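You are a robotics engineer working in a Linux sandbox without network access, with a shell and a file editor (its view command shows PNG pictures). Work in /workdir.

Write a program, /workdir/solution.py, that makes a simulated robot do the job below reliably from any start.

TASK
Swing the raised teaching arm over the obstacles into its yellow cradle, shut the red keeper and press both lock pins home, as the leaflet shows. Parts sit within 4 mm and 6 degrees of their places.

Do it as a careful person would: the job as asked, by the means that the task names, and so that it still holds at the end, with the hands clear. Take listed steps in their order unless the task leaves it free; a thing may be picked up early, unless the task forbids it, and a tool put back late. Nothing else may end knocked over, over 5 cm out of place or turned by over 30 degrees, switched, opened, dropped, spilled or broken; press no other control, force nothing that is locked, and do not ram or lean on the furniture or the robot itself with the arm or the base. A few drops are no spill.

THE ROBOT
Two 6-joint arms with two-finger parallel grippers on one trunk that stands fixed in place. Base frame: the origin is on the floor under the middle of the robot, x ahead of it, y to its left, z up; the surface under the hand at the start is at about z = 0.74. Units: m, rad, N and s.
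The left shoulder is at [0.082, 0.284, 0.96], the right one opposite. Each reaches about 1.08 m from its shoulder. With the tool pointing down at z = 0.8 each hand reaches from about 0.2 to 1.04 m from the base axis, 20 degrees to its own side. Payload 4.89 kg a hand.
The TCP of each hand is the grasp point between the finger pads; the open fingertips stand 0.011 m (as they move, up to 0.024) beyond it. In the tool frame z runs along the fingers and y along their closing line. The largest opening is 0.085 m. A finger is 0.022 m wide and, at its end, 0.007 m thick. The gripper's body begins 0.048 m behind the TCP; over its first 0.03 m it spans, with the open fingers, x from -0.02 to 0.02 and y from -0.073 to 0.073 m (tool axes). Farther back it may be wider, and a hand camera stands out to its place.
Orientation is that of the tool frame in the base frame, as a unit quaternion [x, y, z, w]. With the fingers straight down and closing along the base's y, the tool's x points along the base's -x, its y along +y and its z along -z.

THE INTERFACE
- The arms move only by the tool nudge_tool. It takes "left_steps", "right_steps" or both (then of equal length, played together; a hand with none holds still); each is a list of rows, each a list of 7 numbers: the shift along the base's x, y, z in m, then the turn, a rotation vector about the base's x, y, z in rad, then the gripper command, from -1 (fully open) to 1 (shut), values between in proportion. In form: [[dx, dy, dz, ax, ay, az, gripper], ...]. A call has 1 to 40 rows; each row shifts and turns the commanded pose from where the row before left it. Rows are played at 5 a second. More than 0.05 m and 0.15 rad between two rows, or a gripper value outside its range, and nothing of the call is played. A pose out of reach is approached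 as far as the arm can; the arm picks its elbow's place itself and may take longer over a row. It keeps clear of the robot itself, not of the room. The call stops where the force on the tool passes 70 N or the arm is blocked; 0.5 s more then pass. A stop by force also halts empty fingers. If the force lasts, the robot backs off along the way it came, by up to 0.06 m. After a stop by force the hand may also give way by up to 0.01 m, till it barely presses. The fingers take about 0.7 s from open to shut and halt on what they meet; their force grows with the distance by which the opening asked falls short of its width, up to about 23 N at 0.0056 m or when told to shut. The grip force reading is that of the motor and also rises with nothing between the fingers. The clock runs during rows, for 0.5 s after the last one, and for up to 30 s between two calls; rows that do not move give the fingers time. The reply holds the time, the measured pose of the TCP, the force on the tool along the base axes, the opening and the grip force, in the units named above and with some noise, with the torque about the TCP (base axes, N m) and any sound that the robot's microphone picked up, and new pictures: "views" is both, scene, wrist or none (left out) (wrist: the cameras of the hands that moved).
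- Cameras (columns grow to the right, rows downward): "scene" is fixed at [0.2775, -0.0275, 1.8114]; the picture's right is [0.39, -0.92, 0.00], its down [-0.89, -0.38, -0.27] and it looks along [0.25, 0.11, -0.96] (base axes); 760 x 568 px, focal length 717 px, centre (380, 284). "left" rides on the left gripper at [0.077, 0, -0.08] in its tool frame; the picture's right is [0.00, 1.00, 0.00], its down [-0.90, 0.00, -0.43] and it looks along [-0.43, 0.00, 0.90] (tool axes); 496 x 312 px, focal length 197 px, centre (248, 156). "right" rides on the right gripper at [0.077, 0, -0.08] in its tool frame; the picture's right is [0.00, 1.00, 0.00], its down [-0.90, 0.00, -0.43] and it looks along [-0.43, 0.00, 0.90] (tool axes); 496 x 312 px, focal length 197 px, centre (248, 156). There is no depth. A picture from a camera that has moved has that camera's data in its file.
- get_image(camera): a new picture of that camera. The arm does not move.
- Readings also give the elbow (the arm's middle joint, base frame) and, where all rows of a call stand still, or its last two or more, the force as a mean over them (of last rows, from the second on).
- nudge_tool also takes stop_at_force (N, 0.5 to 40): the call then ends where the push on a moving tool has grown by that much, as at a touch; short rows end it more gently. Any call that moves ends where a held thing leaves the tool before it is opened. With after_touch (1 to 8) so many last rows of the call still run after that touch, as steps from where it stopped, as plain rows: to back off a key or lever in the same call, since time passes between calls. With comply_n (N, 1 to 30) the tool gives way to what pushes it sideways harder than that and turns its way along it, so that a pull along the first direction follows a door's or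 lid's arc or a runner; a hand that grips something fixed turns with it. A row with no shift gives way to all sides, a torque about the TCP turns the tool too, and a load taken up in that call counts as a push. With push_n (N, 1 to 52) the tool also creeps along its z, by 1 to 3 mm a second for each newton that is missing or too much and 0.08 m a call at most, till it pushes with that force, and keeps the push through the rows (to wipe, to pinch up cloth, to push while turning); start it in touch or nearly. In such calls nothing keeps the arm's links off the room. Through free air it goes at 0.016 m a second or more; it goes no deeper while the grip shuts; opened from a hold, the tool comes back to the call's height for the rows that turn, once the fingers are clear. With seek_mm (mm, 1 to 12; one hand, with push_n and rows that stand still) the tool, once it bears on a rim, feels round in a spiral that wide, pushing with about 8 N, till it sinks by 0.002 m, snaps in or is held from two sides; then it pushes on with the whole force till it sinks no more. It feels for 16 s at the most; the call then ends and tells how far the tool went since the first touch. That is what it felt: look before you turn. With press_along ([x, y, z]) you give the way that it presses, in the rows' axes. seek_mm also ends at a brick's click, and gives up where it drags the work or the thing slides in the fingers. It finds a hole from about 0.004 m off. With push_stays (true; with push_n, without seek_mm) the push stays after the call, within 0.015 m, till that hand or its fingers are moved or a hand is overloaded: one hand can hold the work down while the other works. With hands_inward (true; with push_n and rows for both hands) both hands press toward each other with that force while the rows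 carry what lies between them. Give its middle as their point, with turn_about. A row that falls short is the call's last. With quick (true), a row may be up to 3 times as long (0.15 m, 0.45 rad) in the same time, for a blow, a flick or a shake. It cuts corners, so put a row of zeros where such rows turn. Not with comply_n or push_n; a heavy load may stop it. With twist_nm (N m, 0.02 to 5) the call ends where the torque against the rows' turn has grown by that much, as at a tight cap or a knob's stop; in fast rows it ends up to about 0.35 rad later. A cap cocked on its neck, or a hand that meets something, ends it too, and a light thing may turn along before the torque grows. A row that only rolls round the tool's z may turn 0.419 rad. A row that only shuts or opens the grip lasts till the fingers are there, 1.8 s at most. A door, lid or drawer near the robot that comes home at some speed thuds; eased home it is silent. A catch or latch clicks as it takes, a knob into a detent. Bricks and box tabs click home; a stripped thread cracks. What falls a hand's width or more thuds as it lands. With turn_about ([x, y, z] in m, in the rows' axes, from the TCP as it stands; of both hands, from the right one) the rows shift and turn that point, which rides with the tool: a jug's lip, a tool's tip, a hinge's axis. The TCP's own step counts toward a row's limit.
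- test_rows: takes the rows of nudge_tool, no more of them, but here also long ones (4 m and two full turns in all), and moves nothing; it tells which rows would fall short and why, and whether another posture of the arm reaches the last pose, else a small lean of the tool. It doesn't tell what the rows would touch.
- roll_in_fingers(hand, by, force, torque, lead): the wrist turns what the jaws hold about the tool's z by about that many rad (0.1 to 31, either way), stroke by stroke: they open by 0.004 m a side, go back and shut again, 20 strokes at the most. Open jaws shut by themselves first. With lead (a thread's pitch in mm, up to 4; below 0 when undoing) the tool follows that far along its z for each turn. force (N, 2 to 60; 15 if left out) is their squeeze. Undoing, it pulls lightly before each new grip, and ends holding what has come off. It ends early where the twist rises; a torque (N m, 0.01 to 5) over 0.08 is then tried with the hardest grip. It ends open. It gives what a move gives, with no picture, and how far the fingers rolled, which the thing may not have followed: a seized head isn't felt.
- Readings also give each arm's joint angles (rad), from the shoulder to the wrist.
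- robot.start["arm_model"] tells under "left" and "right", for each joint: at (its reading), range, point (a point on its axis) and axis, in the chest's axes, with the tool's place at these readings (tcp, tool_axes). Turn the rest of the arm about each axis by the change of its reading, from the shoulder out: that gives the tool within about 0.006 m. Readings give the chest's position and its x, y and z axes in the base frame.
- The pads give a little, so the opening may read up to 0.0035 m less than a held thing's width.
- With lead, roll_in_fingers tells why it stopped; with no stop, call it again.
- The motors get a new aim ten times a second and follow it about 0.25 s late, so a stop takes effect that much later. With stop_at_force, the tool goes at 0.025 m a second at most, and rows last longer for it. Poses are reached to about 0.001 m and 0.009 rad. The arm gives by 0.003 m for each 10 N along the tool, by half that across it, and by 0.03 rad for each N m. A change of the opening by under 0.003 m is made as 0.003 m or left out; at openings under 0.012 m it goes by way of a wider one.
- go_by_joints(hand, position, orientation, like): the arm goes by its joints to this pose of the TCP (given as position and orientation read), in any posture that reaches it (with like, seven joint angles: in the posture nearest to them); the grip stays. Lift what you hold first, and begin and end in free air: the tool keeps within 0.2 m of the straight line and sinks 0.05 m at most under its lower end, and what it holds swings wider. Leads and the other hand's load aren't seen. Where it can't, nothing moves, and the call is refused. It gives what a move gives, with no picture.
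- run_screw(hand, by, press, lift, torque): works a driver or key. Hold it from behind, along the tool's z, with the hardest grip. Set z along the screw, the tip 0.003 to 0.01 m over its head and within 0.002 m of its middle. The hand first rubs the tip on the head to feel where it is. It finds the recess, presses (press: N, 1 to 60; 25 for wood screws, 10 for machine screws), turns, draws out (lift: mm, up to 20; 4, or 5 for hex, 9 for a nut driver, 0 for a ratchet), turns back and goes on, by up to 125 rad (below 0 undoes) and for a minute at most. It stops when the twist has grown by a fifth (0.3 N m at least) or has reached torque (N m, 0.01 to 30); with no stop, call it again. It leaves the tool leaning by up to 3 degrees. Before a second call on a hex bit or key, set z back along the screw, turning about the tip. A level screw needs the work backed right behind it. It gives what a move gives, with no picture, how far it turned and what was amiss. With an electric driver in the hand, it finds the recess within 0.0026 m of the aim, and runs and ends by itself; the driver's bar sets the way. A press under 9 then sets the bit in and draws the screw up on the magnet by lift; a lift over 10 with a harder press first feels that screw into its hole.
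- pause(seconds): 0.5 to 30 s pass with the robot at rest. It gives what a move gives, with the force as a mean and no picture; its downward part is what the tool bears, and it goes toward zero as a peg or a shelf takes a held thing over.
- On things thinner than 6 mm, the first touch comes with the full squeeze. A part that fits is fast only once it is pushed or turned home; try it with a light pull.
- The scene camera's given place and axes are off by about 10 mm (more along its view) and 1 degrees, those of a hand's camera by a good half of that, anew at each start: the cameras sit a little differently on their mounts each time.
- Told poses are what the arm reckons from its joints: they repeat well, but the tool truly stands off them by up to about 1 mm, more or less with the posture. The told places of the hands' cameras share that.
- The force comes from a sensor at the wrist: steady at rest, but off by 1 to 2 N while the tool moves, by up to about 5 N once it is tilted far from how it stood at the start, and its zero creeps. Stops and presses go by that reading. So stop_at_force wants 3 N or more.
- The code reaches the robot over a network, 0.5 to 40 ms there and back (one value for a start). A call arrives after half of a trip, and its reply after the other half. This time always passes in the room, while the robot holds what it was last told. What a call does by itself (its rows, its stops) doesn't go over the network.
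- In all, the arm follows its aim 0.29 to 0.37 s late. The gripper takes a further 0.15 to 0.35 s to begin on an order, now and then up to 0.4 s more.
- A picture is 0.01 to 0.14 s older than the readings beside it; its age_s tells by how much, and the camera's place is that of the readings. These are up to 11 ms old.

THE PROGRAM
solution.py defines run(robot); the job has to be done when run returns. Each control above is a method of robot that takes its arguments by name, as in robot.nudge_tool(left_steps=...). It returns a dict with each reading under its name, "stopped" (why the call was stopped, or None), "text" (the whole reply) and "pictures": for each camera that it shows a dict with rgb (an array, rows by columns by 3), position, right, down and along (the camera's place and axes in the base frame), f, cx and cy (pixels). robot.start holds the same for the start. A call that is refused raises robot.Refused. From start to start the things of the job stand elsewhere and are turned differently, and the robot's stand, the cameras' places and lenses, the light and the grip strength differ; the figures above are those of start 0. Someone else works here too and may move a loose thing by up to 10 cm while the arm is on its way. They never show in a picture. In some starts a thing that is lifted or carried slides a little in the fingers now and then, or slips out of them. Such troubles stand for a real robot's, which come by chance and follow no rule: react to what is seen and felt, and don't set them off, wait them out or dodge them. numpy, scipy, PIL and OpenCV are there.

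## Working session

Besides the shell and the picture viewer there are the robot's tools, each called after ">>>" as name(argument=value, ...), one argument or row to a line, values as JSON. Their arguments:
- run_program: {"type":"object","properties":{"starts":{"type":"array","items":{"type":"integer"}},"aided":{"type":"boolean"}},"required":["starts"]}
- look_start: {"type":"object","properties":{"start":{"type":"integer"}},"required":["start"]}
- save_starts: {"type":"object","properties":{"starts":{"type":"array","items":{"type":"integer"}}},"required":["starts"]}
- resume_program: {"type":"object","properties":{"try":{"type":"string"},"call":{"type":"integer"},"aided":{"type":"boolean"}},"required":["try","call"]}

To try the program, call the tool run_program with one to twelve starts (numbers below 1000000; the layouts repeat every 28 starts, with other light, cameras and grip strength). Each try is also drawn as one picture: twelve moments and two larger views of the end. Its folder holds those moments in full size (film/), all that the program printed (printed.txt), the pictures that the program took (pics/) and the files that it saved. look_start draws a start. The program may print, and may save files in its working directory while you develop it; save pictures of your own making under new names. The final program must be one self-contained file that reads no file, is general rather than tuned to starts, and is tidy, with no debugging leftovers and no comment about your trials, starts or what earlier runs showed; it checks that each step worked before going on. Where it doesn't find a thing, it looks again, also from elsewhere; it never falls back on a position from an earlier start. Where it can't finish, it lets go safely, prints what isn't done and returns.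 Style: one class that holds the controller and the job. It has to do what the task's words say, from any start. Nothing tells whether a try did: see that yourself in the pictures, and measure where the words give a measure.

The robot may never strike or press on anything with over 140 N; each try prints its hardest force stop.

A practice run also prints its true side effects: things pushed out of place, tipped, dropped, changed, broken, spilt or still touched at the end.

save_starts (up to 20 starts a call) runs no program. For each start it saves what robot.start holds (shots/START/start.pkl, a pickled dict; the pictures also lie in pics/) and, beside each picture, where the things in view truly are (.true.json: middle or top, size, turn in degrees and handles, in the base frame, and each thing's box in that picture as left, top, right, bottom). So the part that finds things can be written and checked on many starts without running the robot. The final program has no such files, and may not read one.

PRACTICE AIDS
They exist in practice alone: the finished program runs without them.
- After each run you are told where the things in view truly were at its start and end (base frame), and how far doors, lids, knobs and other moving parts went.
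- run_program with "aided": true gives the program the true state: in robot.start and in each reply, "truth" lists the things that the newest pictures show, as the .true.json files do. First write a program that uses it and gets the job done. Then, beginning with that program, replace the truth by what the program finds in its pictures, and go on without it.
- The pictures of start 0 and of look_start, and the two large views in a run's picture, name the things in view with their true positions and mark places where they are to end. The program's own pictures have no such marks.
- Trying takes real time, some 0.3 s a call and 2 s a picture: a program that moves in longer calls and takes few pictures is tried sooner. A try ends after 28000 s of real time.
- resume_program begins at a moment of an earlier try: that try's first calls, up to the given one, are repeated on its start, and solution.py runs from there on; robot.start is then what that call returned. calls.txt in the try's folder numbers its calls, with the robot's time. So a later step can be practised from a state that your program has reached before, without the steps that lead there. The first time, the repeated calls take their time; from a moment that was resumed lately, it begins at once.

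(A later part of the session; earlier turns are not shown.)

View /workdir/w/a.png

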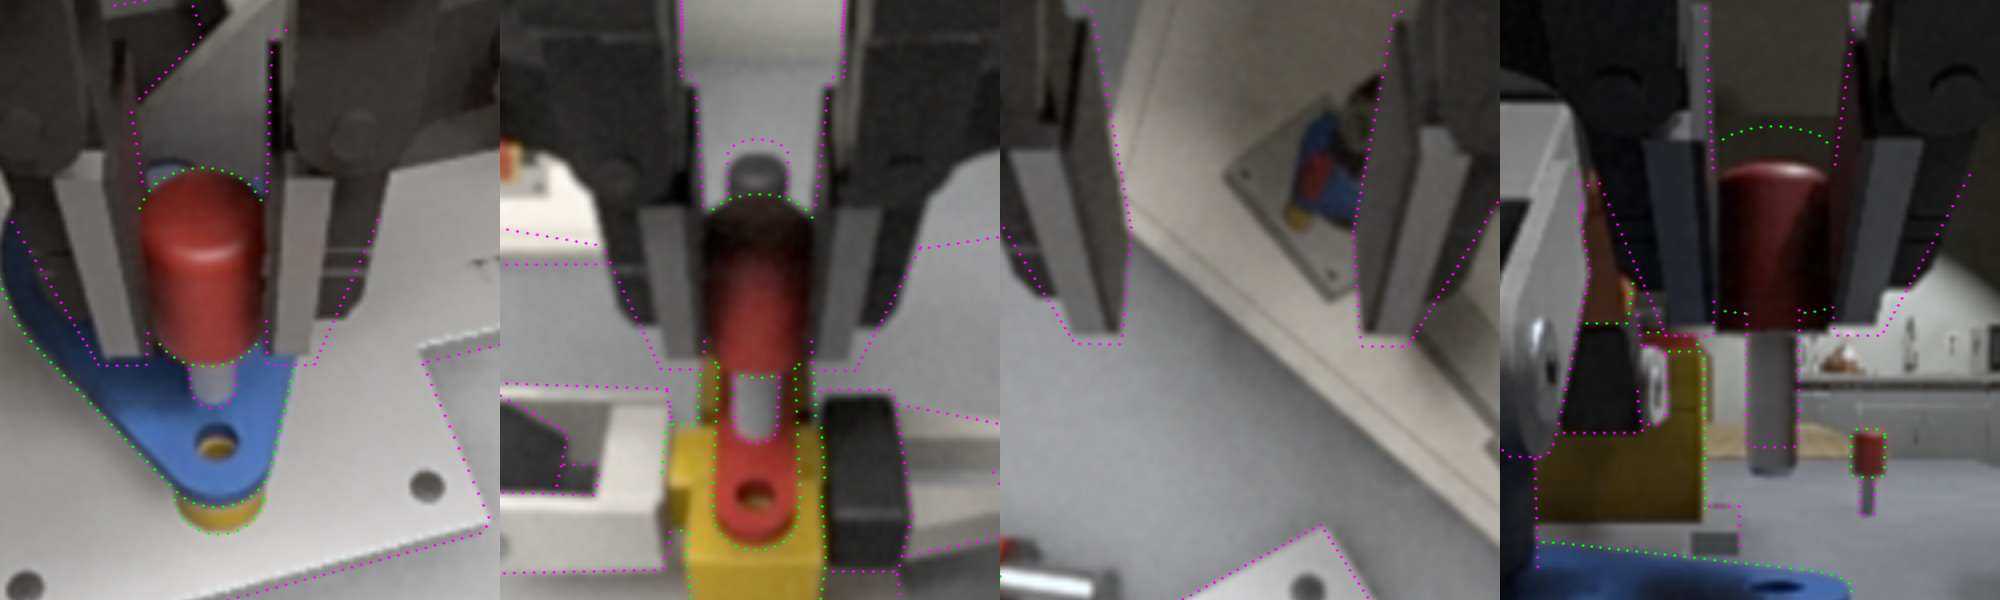

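```bash
cd /workdir && wc -l src/*.py w/*.py && cat src/a_head.py
```

```text
  239 src/a_head.py
  411 src/b_see.py
  191 src/c_plan.py
  410 src/d_job.py
   33 w/ba.py
   47 w/base.py
   17 w/chk.py
   32 w/crop.py
   56 w/dev.py
   52 w/dims.py
   21 w/log.py
   10 w/mont.py
   44 w/off.py
    9 w/show.py
   13 w/sum.py
   13 w/sum2.py
   10 w/sum3.py
    8 w/t1.py
   15 w/t2.py
   24 w/t3.py
   11 w/t4.py
 1666 total
"""Park the teaching arm: swing it into its cradle, shut the keeper, press both pins home.

The fixture is described by convex solids. Fitting their outlines to the wrist pictures
gives its place, its joint angles and the true mounts of the cameras. The same solids
keep the hands off everything while grasps and paths are planned.

Poses are 4 x 4 matrices in the base frame. Lengths are in metres and angles in degrees,
except that the shapes of the solids are written in millimetres.
"""
from functools import lru_cache
from itertools import combinations, product
from types import SimpleNamespace

import cv2
import numpy as np
from numpy.linalg import inv, norm
from scipy.optimize import least_squares
from scipy.spatial import ConvexHull
from scipy.spatial.distance import cdist
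from scipy.spatial.transform import Rotation


# ---------------------------------------------------------------- geometry

def shift(x=0.0, y=0.0, z=0.0):
    pose = np.eye(4)
    pose[:3, 3] = x, y, z
    return pose


def turn(axis, degrees):
    """Rotation about the axis "x", "y" or "z"."""
    i, j = {"x": (1, 2), "y": (2, 0), "z": (0, 1)}[axis]
    cos, sin = np.cos(np.radians(degrees)), np.sin(np.radians(degrees))
    pose = np.eye(4)
    pose[i, i], pose[i, j], pose[j, i], pose[j, j] = cos, -sin, sin, cos
    return pose


def pose_of(position, axes):
    pose = shift(*position)
    pose[:3, :3] = axes[:3, :3]
    return pose


def displaced(pose, step):
    """The pose after a step: a shift and a rotation vector (rad), as in a row of nudge_tool."""
    return pose_of(pose[:3, 3] + step[:3], Rotation.from_rotvec(step[3:]).as_matrix() @ pose[:3, :3])


def step_between(start, goal):
    spin = Rotation.from_matrix(goal[:3, :3] @ start[:3, :3].T).as_rotvec()
    return np.r_[goal[:3, 3] - start[:3, 3], spin]


def place(pose, points):
    return np.asarray(points) @ pose[:3, :3].T + pose[:3, 3]


def unit(vectors):
    return vectors / np.maximum(norm(vectors, axis=-1, keepdims=True), 1e-9)


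def between(start, goal, pace):
    """Poses on the straight way to the goal, at most so far apart."""
    step = step_between(start, goal)
    count = int(max(norm(step[:3]), 0.1 * norm(step[3:])) / pace) + 1
    return [displaced(start, step * (index + 1) / count) for index in range(count)]


def box(xs, ys, zs, bevel=0.0):
    corners = np.array(list(product(xs, ys, zs)), float)
    inward = np.sign(corners.mean(0) - corners) * bevel
    return np.vstack([corners + inward * (1 - axis) for axis in np.eye(3)])


def disc(x, y, radius, zs, sides=28):
    angles = np.linspace(0, 2 * np.pi, sides, endpoint=False)
    return np.array([(x + radius * np.cos(a), y + radius * np.sin(a), z) for a in angles for z in zs])


def solid(link, colour, *clouds):
    """The convex hull of some points (mm) in the frame of a link."""
    hull = ConvexHull(np.vstack(clouds) / 1000)
    points = hull.points[hull.vertices]
    centre = (points.min(0) + points.max(0)) / 2
    return SimpleNamespace(link=link, colour=colour, points=points, centre=centre,
                           radius=norm(points - centre, axis=1).max(),
                           planes=np.unique(hull.equations.round(6), axis=0))


def cheeks(link, colour):
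    """The two side plates by which a link of the teaching arm hangs on its hinge."""
    return [solid(link, colour, disc(0, 0, 14, ys)[:, [0, 2, 1]], box((0, 44), ys, (-12, 12)))
            for ys in ((15.5, 20), (-20, -15.5))]


def skin(part, spacing):
    """Points spread over the edges and faces of a solid."""
    points = []
    for a, b, c in part.points[ConvexHull(part.points).simplices]:
        n = int(max(norm(b - a), norm(c - a), norm(c - b)) / spacing) + 1
        weights = np.array([(n - i - j, i, j) for i in range(n + 1) for j in range(n + 1 - i)]) / n
        points.append(weights @ [a, b, c])
    points = np.vstack(points)
    _, keep = np.unique((points / spacing).round(), axis=0, return_index=True)
    return np.vstack([part.points, points[keep]])


@lru_cache(maxsize=None)
def gripper_solids(gap_mm):
    """The hand in its tool frame: two fingers, two linkages, palm, body, camera and its stalk."""
    half = gap_mm / 2
    tip = np.sqrt(57.5 ** 2 - (half - 5.7) ** 2) - 33
    finger = [(half, tip), (half + 7, tip), (half + 13, tip - 38), (half, tip - 38)]
    linkage = [(half + 2, tip - 38), (half + 30, tip - 45), (63 + half / 4, -58 - half / 2),
               (63 + half / 4, -92), (8, -92)]
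    fingers = [solid("tool", "dark", [(x, side * y, z) for x in (-width, width) for y, z in profile])
               for profile, width in ((finger, 11), (linkage, 19.5)) for side in (-1, 1)]
    return fingers + [solid("tool", "dark", box((-20, 20), (-40, 40), (-78, -48))),
                      solid("tool", "dark", disc(0, 0, 42, (-150, -78), 12)),
                      solid("tool", "camera", box((60, 104), (-18, 18), (-114, -70))),
                      solid("tool", "camera", box((35, 80), (-8, 8), (-150, -105)))]


@lru_cache(maxsize=None)
def gripper_cloud(gap_mm):
    """Points on the hand, each with the margin that it should keep from other things."""
    clouds = []
    for index, part in enumerate(gripper_solids(gap_mm)):
        spacing, margin = ((0.005, 0.0), (0.009, 0.002), (0.013, 0.004))[min(index // 2, 2)]
        points = skin(part, spacing)
        clouds.append(np.c_[points, np.full(len(points), margin)])
    return np.vstack(clouds)


def pin_solids(link):
    """A lock pin. Its frame is in the middle of the head, with z away from the shank."""
    return [solid(link, "red", disc(0, 0, 9, (-11.5, 9.5)), disc(0, 0, 8.1, (-12.5, 11.6)),
                  disc(0, 0, 6, (12.5,))),
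            solid(link, "steel", disc(0, 0, 4, (-33.5, -12.5), 16))]


def sample(image, pixels):
    """Interpolated values of an image at an array of (column, row); zero outside it."""
    flat = pixels.reshape(-1, 2).astype(np.float32)
    grid = np.pad(flat, ((0, -len(flat) % 1024 or 1024), (0, 0))).reshape(-1, 1024, 2)
    values = cv2.remap(image, grid, None, cv2.INTER_LINEAR)
    return values.reshape(-1, *image.shape[2:])[:len(flat)].reshape(pixels.shape[:-1] + image.shape[2:])


# ---------------------------------------------------------------- the things of the job

# The plate's frame is on the table under the turntable's axis; the cradle lies along its -y.
FIXTURE = [
    solid("plate", "grey", box((-80, 60), (-60, 60), (0, 8))),
    solid("plate", "grey", box((-30, 30), (-195, -60), (0, 8))),
    solid("plate", "grey", box((-50, 62), (-275, -195), (0, 8))),
    solid("plate", "dark", disc(0, 0, 34, (8, 28))),
    solid("plate", "yellow", disc(-56, 0, 10.8, (8, 27))),
    solid("plate", "yellow", box((-33.9, 47.7), (-243.7, -213.9), (8, 59), 0.3)),
    solid("plate", "yellow", box((-33.9, -11.5), (-243.7, -213.9), (58, 83.2), 0.3)),
    solid("plate", "yellow", box((11.5, 47.7), (-243.7, -213.9), (58, 83.2), 0.3)),
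    solid("turntable", "blue", disc(0, 0, 38, (27.8, 35.6), 48), disc(-56, 0, 12, (27.8, 35.6))),
    solid("turntable", "dark", box((-15, 15), (-14, 14), (35, 83))),
    *cheeks("upper", "white"),
    solid("upper", "white", box((32, 70), (-15, 15), (-12, 12))),
    solid("upper", "dark", box((70, 122), (-15, 15), (-12, 12))),
    *cheeks("forearm", "orange"),
    solid("forearm", "orange", box((32, 70), (-15.8, 15.8), (-11.8, 11.8), 0.5)),
    solid("forearm", "dark", box((70, 122), (-15, 15), (-12, 12))),
    *cheeks("hand", "white"),
    solid("hand", "white", box((30, 45), (-15.5, 15.5), (-12, 12))),
    solid("hand", "yellow", box((44.6, 83.7), (-9.4, 9.4), (-11, 11), 1)),
    solid("hand", "black", box((83.7, 103), (-20.7, 20.7), (-12.2, 12.2), 1)),
    *[solid("hand", "white", box((103,), (5 * s, 18 * s), (-9, 9)), box((136,), (8 * s, 12 * s), (-6, 6)))
      for s in (-1, 1)],
    solid("keeper", "red", disc(-58.1, 0, 9.5, (84.3, 91.6)), disc(33.8, 0, 9.5, (84.3, 91.6))),
    solid("keeper", "dark", disc(33, 0, 4, (92, 105), 12)),
    solid("keeper", "dark", disc(33, 0, 8, (105, 120), 16)),
]
FIXTURE_LINKS = ("plate", "turntable", "forearm", "hand", "keeper")
TURNTABLE, SHOULDER, ELBOW, WRIST, KEEPER = range(5)    # every joint is at 0 when parked
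RAISED = (-160.0, 16.0, 28.0, -42.0, 90.0)              # the leaflet's first picture
# For each joint: the link that the hand moves it by, the point on that link, the opening round it.
HANDLES = [("forearm", (0.071, 0, 0), 0.055)] * 3 + [("hand", (0.064, 0, 0), 0.05),
                                                     ("keeper", (0.0336, 0, 0.115), 0.036)]
HOLES = {"turntable": (-0.056, 0.0, 0.0355), "keeper": (-0.0222, -0.2286, 0.0916)}

PIN_RADIUS = 0.009
PIN_TOP = 0.0125        # from the middle of the head
PIN_TIP = 0.0335
PIN_SHANK = 0.021
PIN_CLOUD = np.vstack([skin(part, 0.005) for part in pin_solids("pin")])[::2]
PIN_GAP = 0.030         # opening of the fingers on the way to and from a pin

# The leaflet's frame is under the middle of its lower edge; it leans back along x.
LEAFLET_HALF_WIDTH, LEAFLET_LENGTH, LEAFLET_SLOPE = 0.21, 0.305, 60.0
LEAFLET = solid("leaflet", "white", box((-7, 198), (-216, 216), (0,)), box((148, 162), (-216, 216), (270,)))

# Things that stand about: colour, radius and height of the part that shows it, whole shape.
BYSTANDERS = {
    "cylinder": ("green", 0.026, 0.070, [disc(0, 0, 31, (0, 73), 16)]),
    "cone": ("orange", 0.028, 0.006, [disc(0, 0, 42, (0, 6), 16), disc(0, 0, 12, (108,), 16)]),
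    "pillar": ("wood", 0.028, 0.085, [disc(0, 0, 37, (0, 88), 16)]),
    "tape": ("blue", 0.050, 0.025, [disc(0, 0, 56, (0, 26), 16)]),
    "holder": ("black", 0.024, 0.027, [disc(0, 0, 26, (0, 27), 16)]),
    "other holder": ("black", 0.024, 0.027, [disc(0, 0, 26, (0, 27), 16)]),
}

# Middle and half width of the hue, least saturation.
COLOURS = {"red": (0, 12, 0.42), "orange": (22, 8, 0.45), "wood": (34, 7, 0.28), "yellow": (51, 13, 0.42),
           "green": (130, 30, 0.28), "blue": (217, 20, 0.42)}

# ---------------------------------------------------------------- the robot

SIDES = {"left": 1, "right": -1}
TABLE = 0.74
DOWN = turn("y", 180)   # fingers straight down, camera toward the robot
NOMINAL_MOUNT = pose_of((0.077, 0, -0.08), turn("y", -25.48) @ turn("z", 90))
FINGERTIP = 0.0244      # beyond the TCP, with the fingers nearly shut
OPEN = 0.085

# Ways to hold a pin, as its pose in the tool frame, each with a cost. The pin lies between the
# pads, askew by some angle; it is taken nearer to the fingers' end where the table is in the way.
PIN_HOLDS = [(cost, shift(x * np.sign(askew), 0, z) @ turn("y", 180 - askew))
             for askew in (0, 15, -15, 30, -30, 45, -45, 60, -60, 90, -90, 135, -135)
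             for cost, x, z in ((0.0, 0.0, 0.016), (0.3, 0.0, 0.0185), (0.8, 0.006, 0.0195))]


def attitude(pose):
    """A tool pose as position, lean from the vertical (a rotation vector, rad) and yaw."""
    lean = unit(np.cross((0, 0, -1), pose[:3, 2])) * np.arccos(np.clip(-pose[2, 2], -1, 1))
    upright = Rotation.from_rotvec(-lean).as_matrix() @ pose[:3, :3]
    return np.r_[pose[:3, 3], lean, np.degrees(np.arctan2(-upright[1, 0], -upright[0, 0]))]


def from_attitude(numbers):
    return displaced(turn("z", numbers[6]) @ DOWN, np.array(numbers[:6], float))
```

```bash
cd /workdir && cat src/b_see.py
```

```text
class ParkTeachingArm:
    """Controller and job. One hand works at a time (self.hand) while the other waits aside."""

    def __init__(self, robot):
        self.robot = robot
        self.readings = robot.start
        self.hand = "left"
        self.aim = {hand: self.tool(hand) for hand in SIDES}
        self.gap = {hand: OPEN for hand in SIDES}
        self.mount = {hand: NOMINAL_MOUNT for hand in SIDES}
        self.plate = {}         # the fixture's pose as each arm reckons it
        self.joints = np.array(RAISED)
        self.things = {}        # name: pose and solids of everything but the fixture
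        self.held = None        # pose of the held pin in the tool frame
        self.blocked = []       # tool poses that were tried in vain
        self.phantoms = []      # red spots that proved not to be pins
        self.last_seen = None   # where to begin to look for a lost pin
        self.skew = {hand: 0.0 for hand in SIDES}   # by how much each hand leaves the turntable off

    def tool(self, hand=None):
        hand = hand or self.hand
        axes = Rotation.from_quat(self.readings[hand + "_orientation"]).as_matrix()
        return pose_of(self.readings[hand + "_position"], axes)

    # ------------------------------------------------------------ the model of the scene

    def frames(self, joints=None):
        angles = self.joints if joints is None else joints
        plate = self.plate[self.hand]
        turntable = plate @ turn("z", angles[TURNTABLE])
        upper = turntable @ shift(z=0.07) @ turn("z", -90) @ turn("y", -42 - angles[SHOULDER])
        forearm = upper @ shift(0.11) @ turn("y", 84 - angles[ELBOW])
        return {"plate": plate, "turntable": turntable, "upper": upper, "forearm": forearm,
                "hand": forearm @ shift(0.11) @ turn("y", -42 - angles[WRIST]),
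                "keeper": plate @ shift(0.036, -0.2286) @ turn("z", angles[KEEPER]),
                **{name: thing.pose for name, thing in self.things.items()}}

    def scene(self, joints=None, without=()):
        """All solids, each with the pose of its link."""
        frames = self.frames(joints)
        parts = FIXTURE + [part for thing in self.things.values() for part in thing.solids]
        return [(part, frames[part.link]) for part in parts if part.link not in without]

    def table(self):
        return self.plate[self.hand][2, 3]

    def put_pin(self, name, pose):
        self.things[name] = SimpleNamespace(pose=pose, solids=pin_solids(name))

    def loose_pins(self):
        return [name for name in self.things if name.startswith("loose")]

    @staticmethod
    def first_hits(scene, origin, rays):
        """For each ray, the distance to the first solid on it and that solid's colour."""
        nearest = np.full(len(rays), np.inf)
        colours = np.full(len(rays), "", dtype=object)
        for part, frame in scene:
            start, along = (origin - frame[:3, 3]) @ frame[:3, :3], rays @ frame[:3, :3]
            to_centre = part.centre - start
            near = np.flatnonzero(to_centre @ to_centre - (along @ to_centre) ** 2 < part.radius ** 2)
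            if len(near) == 0:
                continue
            slopes = along[near] @ part.planes[:, :3].T + 1e-12
            crossings = -(part.planes[:, :3] @ start + part.planes[:, 3]) / slopes
            enter = np.where(slopes < 0, crossings, -np.inf).max(1)
            leave = np.where(slopes > 0, crossings, np.inf).min(1)
            hit = (0 < enter) & (enter < leave) & (enter < nearest[near])
            nearest[near[hit]], colours[near[hit]] = enter[hit], part.colour
        return nearest, colours

    def in_sight(self, scene, origin, points):
        offsets = np.atleast_2d(points) - origin
        return self.first_hits(scene, origin, unit(offsets))[0] > norm(offsets, axis=1)

    # ------------------------------------------------------------ pictures

    def look(self):
        """A picture from the working hand, at rest."""
        self.readings = self.robot.pause(seconds=0.5)
        return self.make_view(self.robot.get_image(camera=self.hand)["pictures"][self.hand], self.hand)

    def make_view(self, picture, hand):
        """A picture with its pose and, for each colour, a map of where that shows (0 to 1)."""
        rgb = cv2.GaussianBlur(np.asarray(picture["rgb"], np.float32) / 255, (0, 0), 0.6)
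        _, saturation, value = cv2.split(cv2.cvtColor(rgb, cv2.COLOR_RGB2HSV))
        greys = rgb[(saturation < 0.33) & (value > 0.15) & (value < 0.9)]
        if len(greys) > 1000:
            rgb = rgb / np.median(greys / greys.mean(1, keepdims=True), axis=0)
        hue, saturation, value = cv2.split(cv2.cvtColor(rgb, cv2.COLOR_RGB2HSV))
        above_noise = np.clip((saturation * value - 0.025) / 0.025, 0, 1)
        shows = {name: np.clip((width - abs((hue - middle + 180) % 360 - 180)) / 4 + 0.5, 0, 1)
                 * np.clip((saturation - least) / 0.16 + 0.5, 0, 1) * above_noise
                 for name, (middle, width, least) in COLOURS.items()}
        around = cv2.morphologyEx(value, cv2.MORPH_CLOSE, np.ones((61, 61), np.uint8))
        shows["black"] = np.clip((0.8 - value / (around + 0.01)) / 0.25, 0, 1) * (saturation < 0.4)
        axes = Rotation.from_matrix(np.array([picture[k] for k in ("right", "down", "along")]).T).as_matrix()
        tool = pose_of(self.readings[hand + "_position"], axes @ NOMINAL_MOUNT[:3, :3].T)
        fingers = gripper_solids(round(1000 * self.readings[hand + "_finger_gap"]))
        return SimpleNamespace(hand=hand, tool=tool, rgb=rgb, shows=shows, light=np.log(rgb.mean(2) + 0.02),
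                               focal=picture["f"], middle=np.array([picture["cx"], picture["cy"]]) - 0.5,
                               gripper=[(part, tool) for part in fingers if part.colour != "camera"])

    def camera(self, view):
        return view.tool @ self.mount[view.hand]

    def project(self, view, points):
        camera = self.camera(view)
        local = (points - camera[:3, 3]) @ camera[:3, :3]
        pixels = view.middle + view.focal * local[..., :2] / np.maximum(local[..., 2:], 0.005)
        return np.clip(pixels, -9000, 9000)

    def rays(self, view, pixels):
        local = np.c_[(pixels - view.middle) / view.focal, np.ones(len(pixels))]
        return unit(local) @ self.camera(view)[:3, :3].T

    def uncovered(self, view, scene, border=2):
        """A map of the pixels that none of these solids covers."""
        mask = np.ones(view.light.shape, np.uint8)
        for part, frame in scene:
            pixels = self.project(view, place(frame, part.points))
            cv2.fillConvexPoly(mask, cv2.convexHull(pixels.round().astype(np.int32)), 0)
        return cv2.erode(mask, np.ones((2 * border + 1,) * 2, np.uint8)).astype(np.float32)

    # ------------------------------------------------------------ fitting the model to pictures

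    def outline(self, view, part, frame, scene):
        """Points of a solid's outline that should show against another colour, with their normals."""
        camera = self.camera(view)
        corners = place(frame, part.points)
        if ((corners - camera[:3, 3]) @ camera[:3, 2]).min() < 0.02:
            return np.empty((0, 3)), np.empty((0, 2))
        pixels = self.project(view, corners)
        ring = ConvexHull(pixels).vertices
        sides = pixels[np.roll(ring, -1)] - pixels[ring]
        run = np.r_[0, np.cumsum(norm(sides, axis=1))]
        stations = np.arange(0.5, run[-1], 2.5)
        side = np.searchsorted(run, stations) - 1
        share = ((stations - run[side]) / (run[side + 1] - run[side]))[:, None]
        points = (1 - share) * part.points[ring][side] + share * part.points[np.roll(ring, -1)][side]
        normals = unit(sides[side, ::-1] * (1, -1))
        pixels = self.project(view, place(frame, points))
        distance = norm(place(frame, points) - camera[:3, 3], axis=1)
        probes = np.vstack([pixels + offset * normals for offset in (-1.5, 0.7, 2.5)])
        depth, colour = (a.reshape(3, -1) for a in self.first_hits(scene, camera[:3, 3], self.rays(view, probes)))
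        shown = ((colour[0] == part.colour) & (colour[1:] != part.colour).all(0)
                 & (depth[1:] > distance - 0.004).all(0) & (abs(pixels - view.middle) < view.middle - 5).all(1))
        return points[shown], normals[shown]

    @staticmethod
    def find_edges(view, colour, pixels, normals, reach):
        """Where, along each normal and within reach, the colour ends, and whether it does."""
        offsets = np.arange(-reach - 4, reach + 4.1, 0.5)
        probes = pixels[:, None] + offsets[:, None] * normals[:, None]
        probes = np.clip(probes, 0, np.array(view.light.shape[::-1]) - 1)
        kernel = np.array([[1, 1, 1, 1, 0, -1, -1, -1, -1]], np.float32) / 4
        drop = cv2.filter2D(sample(view.shows[colour], probes), -1, kernel) * (abs(offsets) <= reach)
        best = (drop - 0.2 * abs(offsets) / reach).argmax(1)
        slope = norm(np.gradient(sample(view.rgb, probes) ** 1.6, axis=1), axis=2)
        peak = (slope * (abs(offsets - offsets[best][:, None]) <= 1.5)).argmax(1)
        weights = slope ** 3 * (abs(offsets - offsets[peak][:, None]) <= 1.5) + 1e-15
        edge = weights @ offsets / weights.sum(1) + 0.25
        return pixels + edge[:, None] * normals, drop[np.arange(len(best)), best] > 0.45

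    def fit(self, views, links, update, spread, reaches=(6, 3, 2)):
        """Adjust the model till the outlines of the links lie on the edges in the pictures.

        update(change) writes a change of the parameters into the model; spread is the change to
        be expected of each. Returns the share of the outline that lies on an edge in the end.
        """
        spread = np.array(spread, float)
        scaled = np.zeros(len(spread))

        def misfits(x, matches):
            update(x * spread)
            frames = self.frames()
            return np.concatenate([np.empty(0)] + [
                ((self.project(view, place(frames[link], points)) - edges) * normals).sum(1)
                for view, link, points, edges, normals in matches])

        def cost(x, matches, soft):
            misfit = misfits(x, matches)
            return np.r_[np.sign(misfit) * soft * np.sqrt(np.log1p((misfit / soft) ** 2)), x]

        for reach in reaches:
            update(scaled * spread)
            scene, matches, expected = self.scene(), [], 0
            for view, (part, frame) in product(views, scene):
                if part.link in links and part.colour in view.shows:
                    points, normals = self.outline(view, part, frame, scene + view.gripper)
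                    if len(points):
                        pixels = self.project(view, place(frame, points))
                        edges, found = self.find_edges(view, part.colour, pixels, normals, reach)
                        matches.append((view, part.link, points[found], edges[found], normals[found]))
                        expected += len(points)
            scaled = least_squares(cost, scaled, args=(matches, reach / 3), method="lm", ftol=1e-4).x
        return (abs(misfits(scaled, matches)) < 1.2).sum() / max(expected, 12)

    def fit_fixture(self, views, place_by=0.0, yaw_by=0.0, joints_by=0.0, mount_by=0.0,
                    links=FIXTURE_LINKS, reaches=(6, 3, 2)):
        """Fit the fixture's place, yaw and joints and the camera's mount, each by about so much."""
        plate, joints, mount = self.plate[self.hand], self.joints, self.mount[self.hand]

        def update(change):
            self.plate[self.hand] = shift(*change[:3]) @ plate @ turn("z", change[3])
            self.joints = joints + change[4:9]
            self.mount[self.hand] = displaced(mount, change[9:])

        spread = np.r_[place_by, place_by, min(place_by, 0.0002), yaw_by, np.broadcast_to(joints_by, 5),
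                       [mount_by] * 3, [2 * mount_by] * 3]
        return self.fit(views, links, update, spread, reaches)

    # ------------------------------------------------------------ finding things

    def votes(self, views, colour, points):
        """In how many of the views each point shows the colour."""
        return sum(sample(view.shows[colour], self.project(view, points)) for view in views)

    def spot_fixture(self, views):
        """Roughly place the fixture: a blue disc with the yellow cradle and the keeper at their distance."""
        grid = np.array(list(product(np.arange(0.25, 1.1, 0.008), np.arange(-0.8, 0.8, 0.008), [TABLE])))
        blue = self.votes(views, "blue", grid[:, None] + disc(0, 0, 28, (33,), 10) / 1000).mean(1)
        likely = np.argsort(-blue)[:250]
        yaws = [turn("z", yaw) for yaw in range(0, 360, 2)]
        marks = {"yellow": box((-22, 0, 25), (-234, -222), (30, 55)), "red": box((36,), (-228,), (88,))}
        score = blue[likely, None]
        for colour, points in marks.items():
            turned = np.array([place(yaw, np.unique(points, axis=0) / 1000) for yaw in yaws])
            seen = self.votes(views, colour, grid[likely, None, None] + turned).mean(2)
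            score = score * (seen if colour == "yellow" else 1 + seen)
        where, which = np.unravel_index(score.argmax(), score.shape)
        if score[where, which] < 0.15:
            return False
        self.plate = {hand: shift(*grid[likely[where]]) @ yaws[which] for hand in SIDES}
        self.spot_joint(views, TURNTABLE, range(-180, 20, 2))
        self.spot_joint(views, KEEPER, range(0, 100, 3))
        return True

    def spot_joint(self, views, joint, angles):
        """Set a joint to the angle at which the coloured links cover most of their colour."""
        def cover(angle):
            self.joints[joint] = angle
            return sum(self.votes(views, part.colour, place(frame, (part.points + part.centre) / 2)).mean()
                       for part, frame in self.scene() if part.link in FIXTURE_LINKS and part.colour in COLOURS)

        scores = np.array([cover(angle) for angle in angles])
        self.joints[joint] = np.median(np.array(angles)[scores >= scores.max() - 0.1 * np.ptp(scores)])

    def spot_leaflet(self, views):
        """Find the leaflet as a bright leaning rectangle, from coarse to fine."""
        plate = self.plate[self.hand]
        across, up = np.linspace(-0.95, 0.95, 12) * LEAFLET_HALF_WIDTH, np.linspace(0.05, 0.9, 7) * LEAFLET_LENGTH
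        rim = np.array([(0, y, 0, -1, 0, 0) for y in across] + [(LEAFLET_LENGTH, y, 0, 1, 0, 0) for y in across[::3]]
                       + [(x, side * LEAFLET_HALF_WIDTH, 0, 0, side, 0) for x in up for side in (-1, 1)])
        free = [self.uncovered(view, self.scene(without=self.things) + view.gripper) for view in views]
        best, spans = np.array([0.2, -0.05, 0.0]), np.array([0.2, 0.5, 48.0])
        for pace, yaw_pace in ((0.02, 6), (0.008, 2), (0.003, 0.7)):
            xs, ys, yaws = (middle + np.arange(-span, span * 1.001, step)
                            for middle, span, step in zip(best, spans, (pace, pace, yaw_pace)))
            feet = np.array(list(product(xs, ys, [0.0])))
            scores = np.zeros((len(yaws), len(feet)))
            for row, yaw in zip(scores, yaws):
                board = turn("z", yaw) @ turn("y", -LEAFLET_SLOPE)
                pairs = np.array([place(board, rim[:, :3] + s * (0.6 * pace + 0.002) * rim[:, 3:]) for s in (-1, 1)])
                points = place(plate, feet[:, None, None] + pairs)
                for view, mask in zip(views, free):
                    pixels = self.project(view, points)
                    contrast = -np.diff(sample(view.light, pixels), axis=1)[:, 0]
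                    row += (np.clip(contrast, -0.4, 0.4) * (sample(mask, pixels).min(1) > 0.99)).sum(1)
            which, where = np.unravel_index(scores.argmax(), scores.shape)
            best, spans = np.r_[feet[where, :2], yaws[which]], 2 * np.array([pace, pace, yaw_pace])
        if scores.max() > 5:
            pose = plate @ shift(*best[:2]) @ turn("z", best[2])
            self.things["leaflet"] = SimpleNamespace(pose=pose, solids=[LEAFLET])
        return scores.max() > 5

    def spot_bystanders(self, views):
        """Find the obstacles, the holders and the tape as upright patches of their colour and size."""
        plate = self.plate[self.hand]
        grid = place(plate, list(product(np.arange(-0.33, 0.42, 0.007), np.arange(-0.65, 0.55, 0.007), [0.0])))
        in_front = self.scene(without=[name for name in self.things if name != "leaflet"])
        free = [self.uncovered(view, in_front + view.gripper) for view in views]
        vacant = np.ones(len(grid), bool)
        for name, (colour, radius, height, shape) in BYSTANDERS.items():
            inner = np.vstack([disc(0, 0, 0.8 * radius, (height,), 6), [(0, 0, 0.5 * height), (0, 0, 0)]])
            score, count = np.zeros(len(grid)), np.full(len(grid), 1.0)
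            for view, mask in zip(views, free):
                away = unit((grid - self.camera(view)[:3, 3]) * (1, 1, 0)) * 1.4 * radius
                aside = np.cross(away, (0, 0, 1))
                outer = np.stack([aside + (0, 0, height), (0, 0, height) - aside, away + (0, 0, height), -away], 1)
                inside = self.project(view, grid[:, None] + inner)
                outside = sample(view.shows[colour], self.project(view, grid[:, None] + outer))
                weight = sample(mask, inside).min(1)
                score += weight * sample(view.shows[colour], inside).mean(1) * (1 - outside.mean(1))
                count += weight
            score *= vacant / count
            if score.max() > 0.35:
                peak = norm(grid - grid[score.argmax()], axis=1) < radius
                foot = np.average(grid[peak], axis=0, weights=np.maximum(score[peak] - 0.75 * score.max(), 0))
                self.things[name] = SimpleNamespace(pose=shift(*foot), solids=[solid(name, colour, *shape)])
                vacant &= norm(grid - foot, axis=1) > radius + 0.025

    def red_rays(self, view):
        """Rays to the red patches that have the size of a pin's head and belong to nothing else."""
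        reddish = [(part, frame) for part, frame in self.scene(without=self.loose_pins())
                   if part.colour in ("red", "orange")]
        mask = (view.shows["red"] * self.uncovered(view, reddish) > 0.5).astype(np.uint8)
        mask = cv2.morphologyEx(mask, cv2.MORPH_CLOSE, np.ones((3, 3), np.uint8))
        mask = cv2.morphologyEx(mask, cv2.MORPH_OPEN, np.ones((3, 3), np.uint8))
        _, _, stats, middles = cv2.connectedComponentsWithStats(mask)
        camera, rays = self.camera(view), self.rays(view, middles[1:])
        distance = (camera[2, 3] - self.table() - 0.02) / np.maximum(-rays[:, 2], 0.01)
        area = stats[1:, cv2.CC_STAT_AREA] * (distance / view.focal) ** 2 * (rays @ camera[:3, 2]) ** 3
        return rays[(area > 70e-6) & (area < 1100e-6) & (distance < 0.8)]

    def could_be_head(self, point):
        """Whether a point is near the table and clear of the leaflet, which has red print on it."""
        height = point[2] - self.table()
        leaflet = [(LEAFLET, self.things["leaflet"].pose)]
        return -0.002 < height < 0.12 and self.distance(np.r_[point, 0][None], leaflet) > 0.4 * height - 0.002

    def spot_pin_heads(self, views):
        """Places where the rays to red patches meet, the best attested first."""
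        scene = self.scene(without=self.loose_pins() + list(BYSTANDERS))
        sights = [(index, self.camera(view)[:3, 3], ray)
                  for index, view in enumerate(views) for ray in self.red_rays(view)]
        if not sights:
            return []
        owners, origins, rays = (np.array(column) for column in zip(*sights))
        across = np.eye(3) - rays[:, :, None] * rays[:, None]

        def meeting(chosen):
            level = np.diag([0, 0, 1e-3])
            return np.linalg.solve(across[chosen].sum(0) + level, np.einsum("nij,nj->i", across[chosen], origins[chosen])
                                   + level @ (0, 0, self.table() + PIN_TIP))

        def passing(point):
            return norm(np.einsum("nij,nj->ni", across, point - origins), axis=1) < 0.008

        groups = [[i] for i in range(len(rays))] + [[i, j] for i, j in combinations(range(len(rays)), 2)
                                                    if owners[i] != owners[j]]
        groups = {tuple(np.flatnonzero(near)) for group in groups if (near := passing(meeting(group)))[group].all()}
        points = {group: meeting(list(group)) for group in groups}
        points = {group: point for group, point in points.items() if self.could_be_head(point)}
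        if not points:
            return []
        spots = np.array(list(points.values()))
        score = np.zeros(len(spots))
        for index, view in enumerate(views):
            pixels = self.project(view, spots)
            due = self.in_sight(scene + view.gripper, self.camera(view)[:3, 3], spots)
            due &= (abs(pixels - view.middle) < view.middle).all(1)
            seen = np.array([index in owners[list(group)] for group in points])
            score += due * np.where(seen, 1.0, -0.5 * (sample(view.shows["red"], pixels) < 0.3))
        heads, used = [], set()
        for index in np.argsort(-score):
            group = list(points)[index]
            if score[index] > 0.4 and used.isdisjoint(group) and all(norm(spots[index] - h) > 0.017 for h in heads):
                heads.append(spots[index])
                used.update(group)
        return heads

    def note_pins(self, views):
        """Replace the loose pins of the model by the best attested heads in these views."""
        heads = self.spot_pin_heads(views)
        heads.sort(key=lambda head: sum(norm(head - phantom) < 0.015 for phantom in self.phantoms))
        for name in self.loose_pins():
            del self.things[name]
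        for index, head in enumerate(heads[:self.pins_missing()]):
            self.put_pin(f"loose pin {index}", shift(*head))

    def pins_missing(self):
        return sum(hole + " pin" not in self.things for hole in HOLES) - len(self.loose_pins())

    def fit_pin(self, name, pose, views, spread, reaches=(6, 3, 2)):
        """Fit a pin from this pose on, by shifts along its x, y, z and turns about its x and y."""
        def update(change):
            self.things[name].pose = pose @ shift(*change[:3]) @ turn("x", change[3]) @ turn("y", change[4])

        self.put_pin(name, pose)
        return self.fit(views, [name], update, spread, reaches), self.things[name].pose

    def shank_shows(self, name, pose, views):
        """How strongly edges run along both sides of the shank, if the pin has this pose."""
        self.put_pin(name, pose)
        scene, evidence = self.scene(), 0.0
        for view in views:
            points, normals = self.outline(view, self.things[name].solids[1], pose, scene + view.gripper)
            clear = points[:, 2] < -PIN_TOP - 0.003
            pixels, normals = self.project(view, place(pose, points[clear])), normals[clear]
            for direction, sign in ((normals, 1), (normals[:, ::-1] * (1, -1), -1)):
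                contrast = sample(view.light, pixels + 1.5 * direction) - sample(view.light, pixels - 1.5 * direction)
                evidence += sign * np.minimum(abs(contrast), 0.25).sum()
        return evidence

    def identify_pin(self, name, head, views):
        """Tell how the pin with its head about there stands or lies; False if no pin fits."""
        fits = [self.fit_pin(name, shift(*head), views, (0.003, 0.003, 0.003, 0, 0))]
        if fits[0][0] < 0.8 or head[2] - self.table() < 0.028:
            fits += [self.fit_pin(name, shift(*head) @ turn("z", yaw) @ turn("y", 90), views,
                                  (0.003, 0.003, 0.003, 20, 3)) for yaw in range(0, 180, 36)]
        quality, pose = max(fits, key=lambda fit: fit[0])
        flipped = pose @ turn("y", 180)
        if pose[2, 2] < 0.9:
            pose = max((pose, flipped), key=lambda option: self.shank_shows(name, option, views))
        elif pose[2, 3] - self.table() < 0.027:
            pose = flipped
        self.put_pin(name, pose)
        return quality > 0.55
```

```bash
cd /workdir && cat src/c_plan.py
```

```text
    # ------------------------------------------------------------ reach and room

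    @staticmethod
    def posture(hand, pose):
        """The arm with its tool at a pose: its heading, how far it is stretched, its wrist joints."""
        shoulder = np.array([0.06, 0.42 * SIDES[hand], 0.96])
        offset = 0.134 * SIDES[hand]
        wrist = place(pose, (0, 0, -0.242))
        x, y, _ = wrist - shoulder
        heading = np.arctan2(y, x) + np.arcsin(offset / max(np.hypot(x, y), 0.135))
        across = np.array([-np.sin(heading), np.cos(heading), 0])
        knuckle = wrist - 0.1 * unit(np.cross(pose[:3, 2], across))
        joints = np.array([place(pose, (0, 0, -0.18)), wrist, knuckle, knuckle + offset * across])
        return SimpleNamespace(heading=np.degrees(heading), stretch=norm(joints[-1] - shoulder),
                               sideways=abs(pose[:3, 2] @ across), cloud=np.c_[joints, (0.045, 0.06, 0.06, 0.06)])

    def effort(self, hand, pose):
        """How awkward a pose is for an arm; infinite where the arm can't take it."""
        arm, numbers = self.posture(hand, pose), attitude(pose)
        lean, twist = np.degrees(norm(numbers[3:6])), abs(numbers[6] - arm.heading)
        if not 0.2 < arm.stretch < 0.798 or twist > 152 or lean > 63 or arm.sideways > 0.82:
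            return np.inf
        in_vain = sum(norm(step_between(pose, other) * (40, 40, 40, 3, 3, 3)) < 1 for other in self.blocked)
        return lean / 45 + (twist / 150) ** 2 + 12 * max(abs(arm.stretch - 0.51) - 0.23, 0) + 2 * in_vain

    @staticmethod
    def distance(cloud, scene, least=0.05):
        """The room between solids and a cloud of points (x, y, z, margin), up to a limit.

        The hand may come as near to the flat plate as to the table: that room counts fourfold.
        """
        points, margins = cloud[:, :3], cloud[:, 3]
        for part, frame in scene:
            near = norm(points - place(frame, part.centre), axis=1) < part.radius + margins + max(least, 0)
            if near.any():
                heights = place(inv(frame), points[near]) @ part.planes[:, :3].T + part.planes[:, 3]
                least = min(least, (heights.max(1) - margins[near]).min() * (4 if part.colour == "grey" else 1))
        return least

    def room(self, hand, poses, gap, scene, held=None):
        """The room round the hand, its wrist and a held pin at these poses; -1 where out of reach."""
        if any(self.effort(hand, pose) == np.inf for pose in poses):
            return -1.0
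        local = gripper_cloud(round(1000 * gap))
        if held is not None:
            local = np.vstack([local, np.c_[place(held, PIN_CLOUD), np.zeros(len(PIN_CLOUD))]])
        cloud = np.vstack([np.vstack([np.c_[place(pose, local[:, :3]), local[:, 3]], self.posture(hand, pose).cloud])
                           for pose in poses])
        return self.distance(cloud, scene, min(0.03, 4 * ((cloud[:, 2] - cloud[:, 3]).min() - self.table())))

    @staticmethod
    def choose(options, room, least, ample):
        """Of (cost, option) the cheapest with at least so much room, where less than ample costs more."""
        best, lowest = None, np.inf
        for cost, option in sorted(options, key=lambda pair: pair[0]):
            if cost >= lowest:
                break
            space = room(*option)
            cost += 3 * max(1 - space / ample, 0)
            if space >= least and cost < lowest:
                best, lowest = option, cost
        return best

    @staticmethod
    def way_in(pose, length=0.036):
        """The poses by which the hand comes from above to a grasp, the last part along its fingers."""
        before = pose @ shift(z=-length)
        return [shift(z=0.07) @ before, shift(z=0.035) @ before, before, pose @ shift(z=-length / 2), pose]

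    def route(self, goal):
        """The lowest free way to a pose, in three legs: up, across and down."""
        start, scene = self.aim[self.hand], self.scene()

        def room(*legs):
            return self.room(self.hand, sum(legs, []), self.readings[self.hand + "_finger_gap"], scene, self.held)

        def legs(height):
            ends = np.array([attitude(start), attitude(goal)])
            ends[:, 2] = np.maximum(ends[:, 2], height)
            count = int(norm((ends[1] - ends[0]) * (50, 50, 50, 8, 8, 8, 0.14))) + 2
            across = [from_attitude(numbers) for numbers in np.linspace(*ends, count)]
            return between(start, across[0], 0.02), across[1:], between(across[-1], goal, 0.02)

        at_ends = min(room([start]), room([goal]), 0.012)
        heights = np.arange(min(start[2, 3], goal[2, 3]), self.table() + 0.42, 0.025)
        way = self.choose([(height, legs(height)) for height in heights],
                          lambda up, across, down: min(room(across), room(up, down) - at_ends + 0.02), 0.01, 0.019)
        if way is None:
            self.blocked.append(goal)
            raise InterruptedError("there is no free way")
        return way

    # ------------------------------------------------------------ moving

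    def follow(self, poses, pace=0.04, loaded=False, **guard):
        """Move the working hand through poses. Returns whether a guard ended the move.

        The rows continue from the commanded pose. In free air that is the measured one; a loaded
        arm gives way, so then it is kept track of.
        """
        rows, aim = [], self.aim[self.hand]
        for pose in poses:
            step = step_between(aim, pose)
            count = int(max(norm(step[:3]) / pace, norm(step[3:]) / 0.14)) + 1
            rows += [[*(step / count).round(7).tolist(), 1 - 2 * self.gap[self.hand] / OPEN]] * count
            aim = pose
        for first in range(0, len(rows), 40):
            self.readings = self.robot.nudge_tool(**{self.hand + "_steps": rows[first:first + 40]}, **guard)
            if self.readings["stopped"]:
                break
        stopped = self.readings["stopped"]
        self.aim[self.hand] = aim if loaded and not stopped else self.tool()
        if self.held is not None and not self.grips(2 * PIN_RADIUS):
            raise InterruptedError("the pin has slipped out of its grip")
        if stopped and not guard:
            self.blocked.append(poses[-1])
            raise InterruptedError(f"a move was stopped: {stopped}")
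        return bool(stopped)

    def travel(self, goal):
        """Go to a pose in free air."""
        if norm(step_between(self.aim[self.hand], goal) * (1, 1, 1, 0.1, 0.1, 0.1)) > 0.002:
            self.follow([pose for leg in self.route(goal) for pose in leg[1:-1:2] + leg[-1:] * 2], pace=0.045)
        if norm(step_between(self.tool(), goal) * (1, 1, 1, 0.1, 0.1, 0.1)) > 0.006:
            self.blocked.append(goal)
            raise InterruptedError("the hand fell short of its goal")

    def glide(self, goal):
        """Go a short straight way slowly, in legs that each correct the one before; stop at a touch."""
        for share, pace in ((0.6, 0.005), (0.65, 0.0025), (1.0, 0.0015)):
            aim = self.aim[self.hand]
            if self.follow([displaced(goal, (1 - share) * step_between(goal, aim))], pace, stop_at_force=7):
                self.blocked.append(goal)
                raise InterruptedError("the hand met something on its way")

    def set_gap(self, gap):
        if gap != self.gap[self.hand]:
            self.gap[self.hand] = gap
            self.follow([self.aim[self.hand]] * 2, loaded=True)

    def grips(self, width):
        return abs(self.readings[self.hand + "_finger_gap"] - width) < 0.004

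    def let_go(self, gap, length=0.036):
        """Open the fingers and draw back along them."""
        self.held = None
        self.set_gap(gap)
        self.follow([self.tool() @ shift(z=-length)], pace=0.012)

    def stand_aside(self):
        side, centre = SIDES[self.hand], self.plate[self.hand][1, 3] - 0.08
        self.travel(shift(0.4, side * np.clip(side * centre + 0.5, 0.3, 0.65), TABLE + 0.36) @ DOWN)

    def use(self, hand):
        if hand != self.hand:
            self.stand_aside()
            self.hand = hand

    def look_at(self, target, hands=tuple(SIDES), depth=0.09):
        """Two close pictures of a point, from different directions."""
        scene, views = self.scene(), []
        cover = self.scene(without=self.loose_pins())

        def sight(pose):
            return unit(target - place(pose, NOMINAL_MOUNT[:3, 3]))

        def cost(hand, pose):
            alike = sum(max(0.65 - norm(sight(pose) - sight(view.tool)), 0) for view in views)
            turned = norm(step_between(self.aim[hand], pose)[3:])
            return self.effort(hand, pose) + (hand != self.hand) + 0.6 * turned + 8 * alike

        def room(hand, pose):
            if not self.in_sight(cover, place(pose, NOMINAL_MOUNT[:3, 3]), target + disc(0, 0, 0.006, (0,), 4)).all():
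                return -1.0
            return self.room(hand, [pose, shift(z=0.05) @ pose], self.gap[hand], scene)

        poses = [(12 * further, shift(*target) @ turn("z", yaw) @ turn("y", lean) @ DOWN
                  @ shift(-0.025, aside, -depth - further))
                 for yaw, lean, aside, further in product(range(-150, 151, 30), (0, -25), (-0.065, 0, 0.065),
                                                          (0, 0.04, 0.08, 0.13))]
        for _ in range(2):
            choice = self.choose([(extra + cost(hand, pose), (hand, pose)) for hand in hands for extra, pose in poses],
                                 room, 0.015, 0.022)
            if choice is None:
                raise InterruptedError("there is no place to look from")
            hands = choice[:1]
            self.use(choice[0])
            self.travel(choice[1])
            views.append(self.look())
        return views
```

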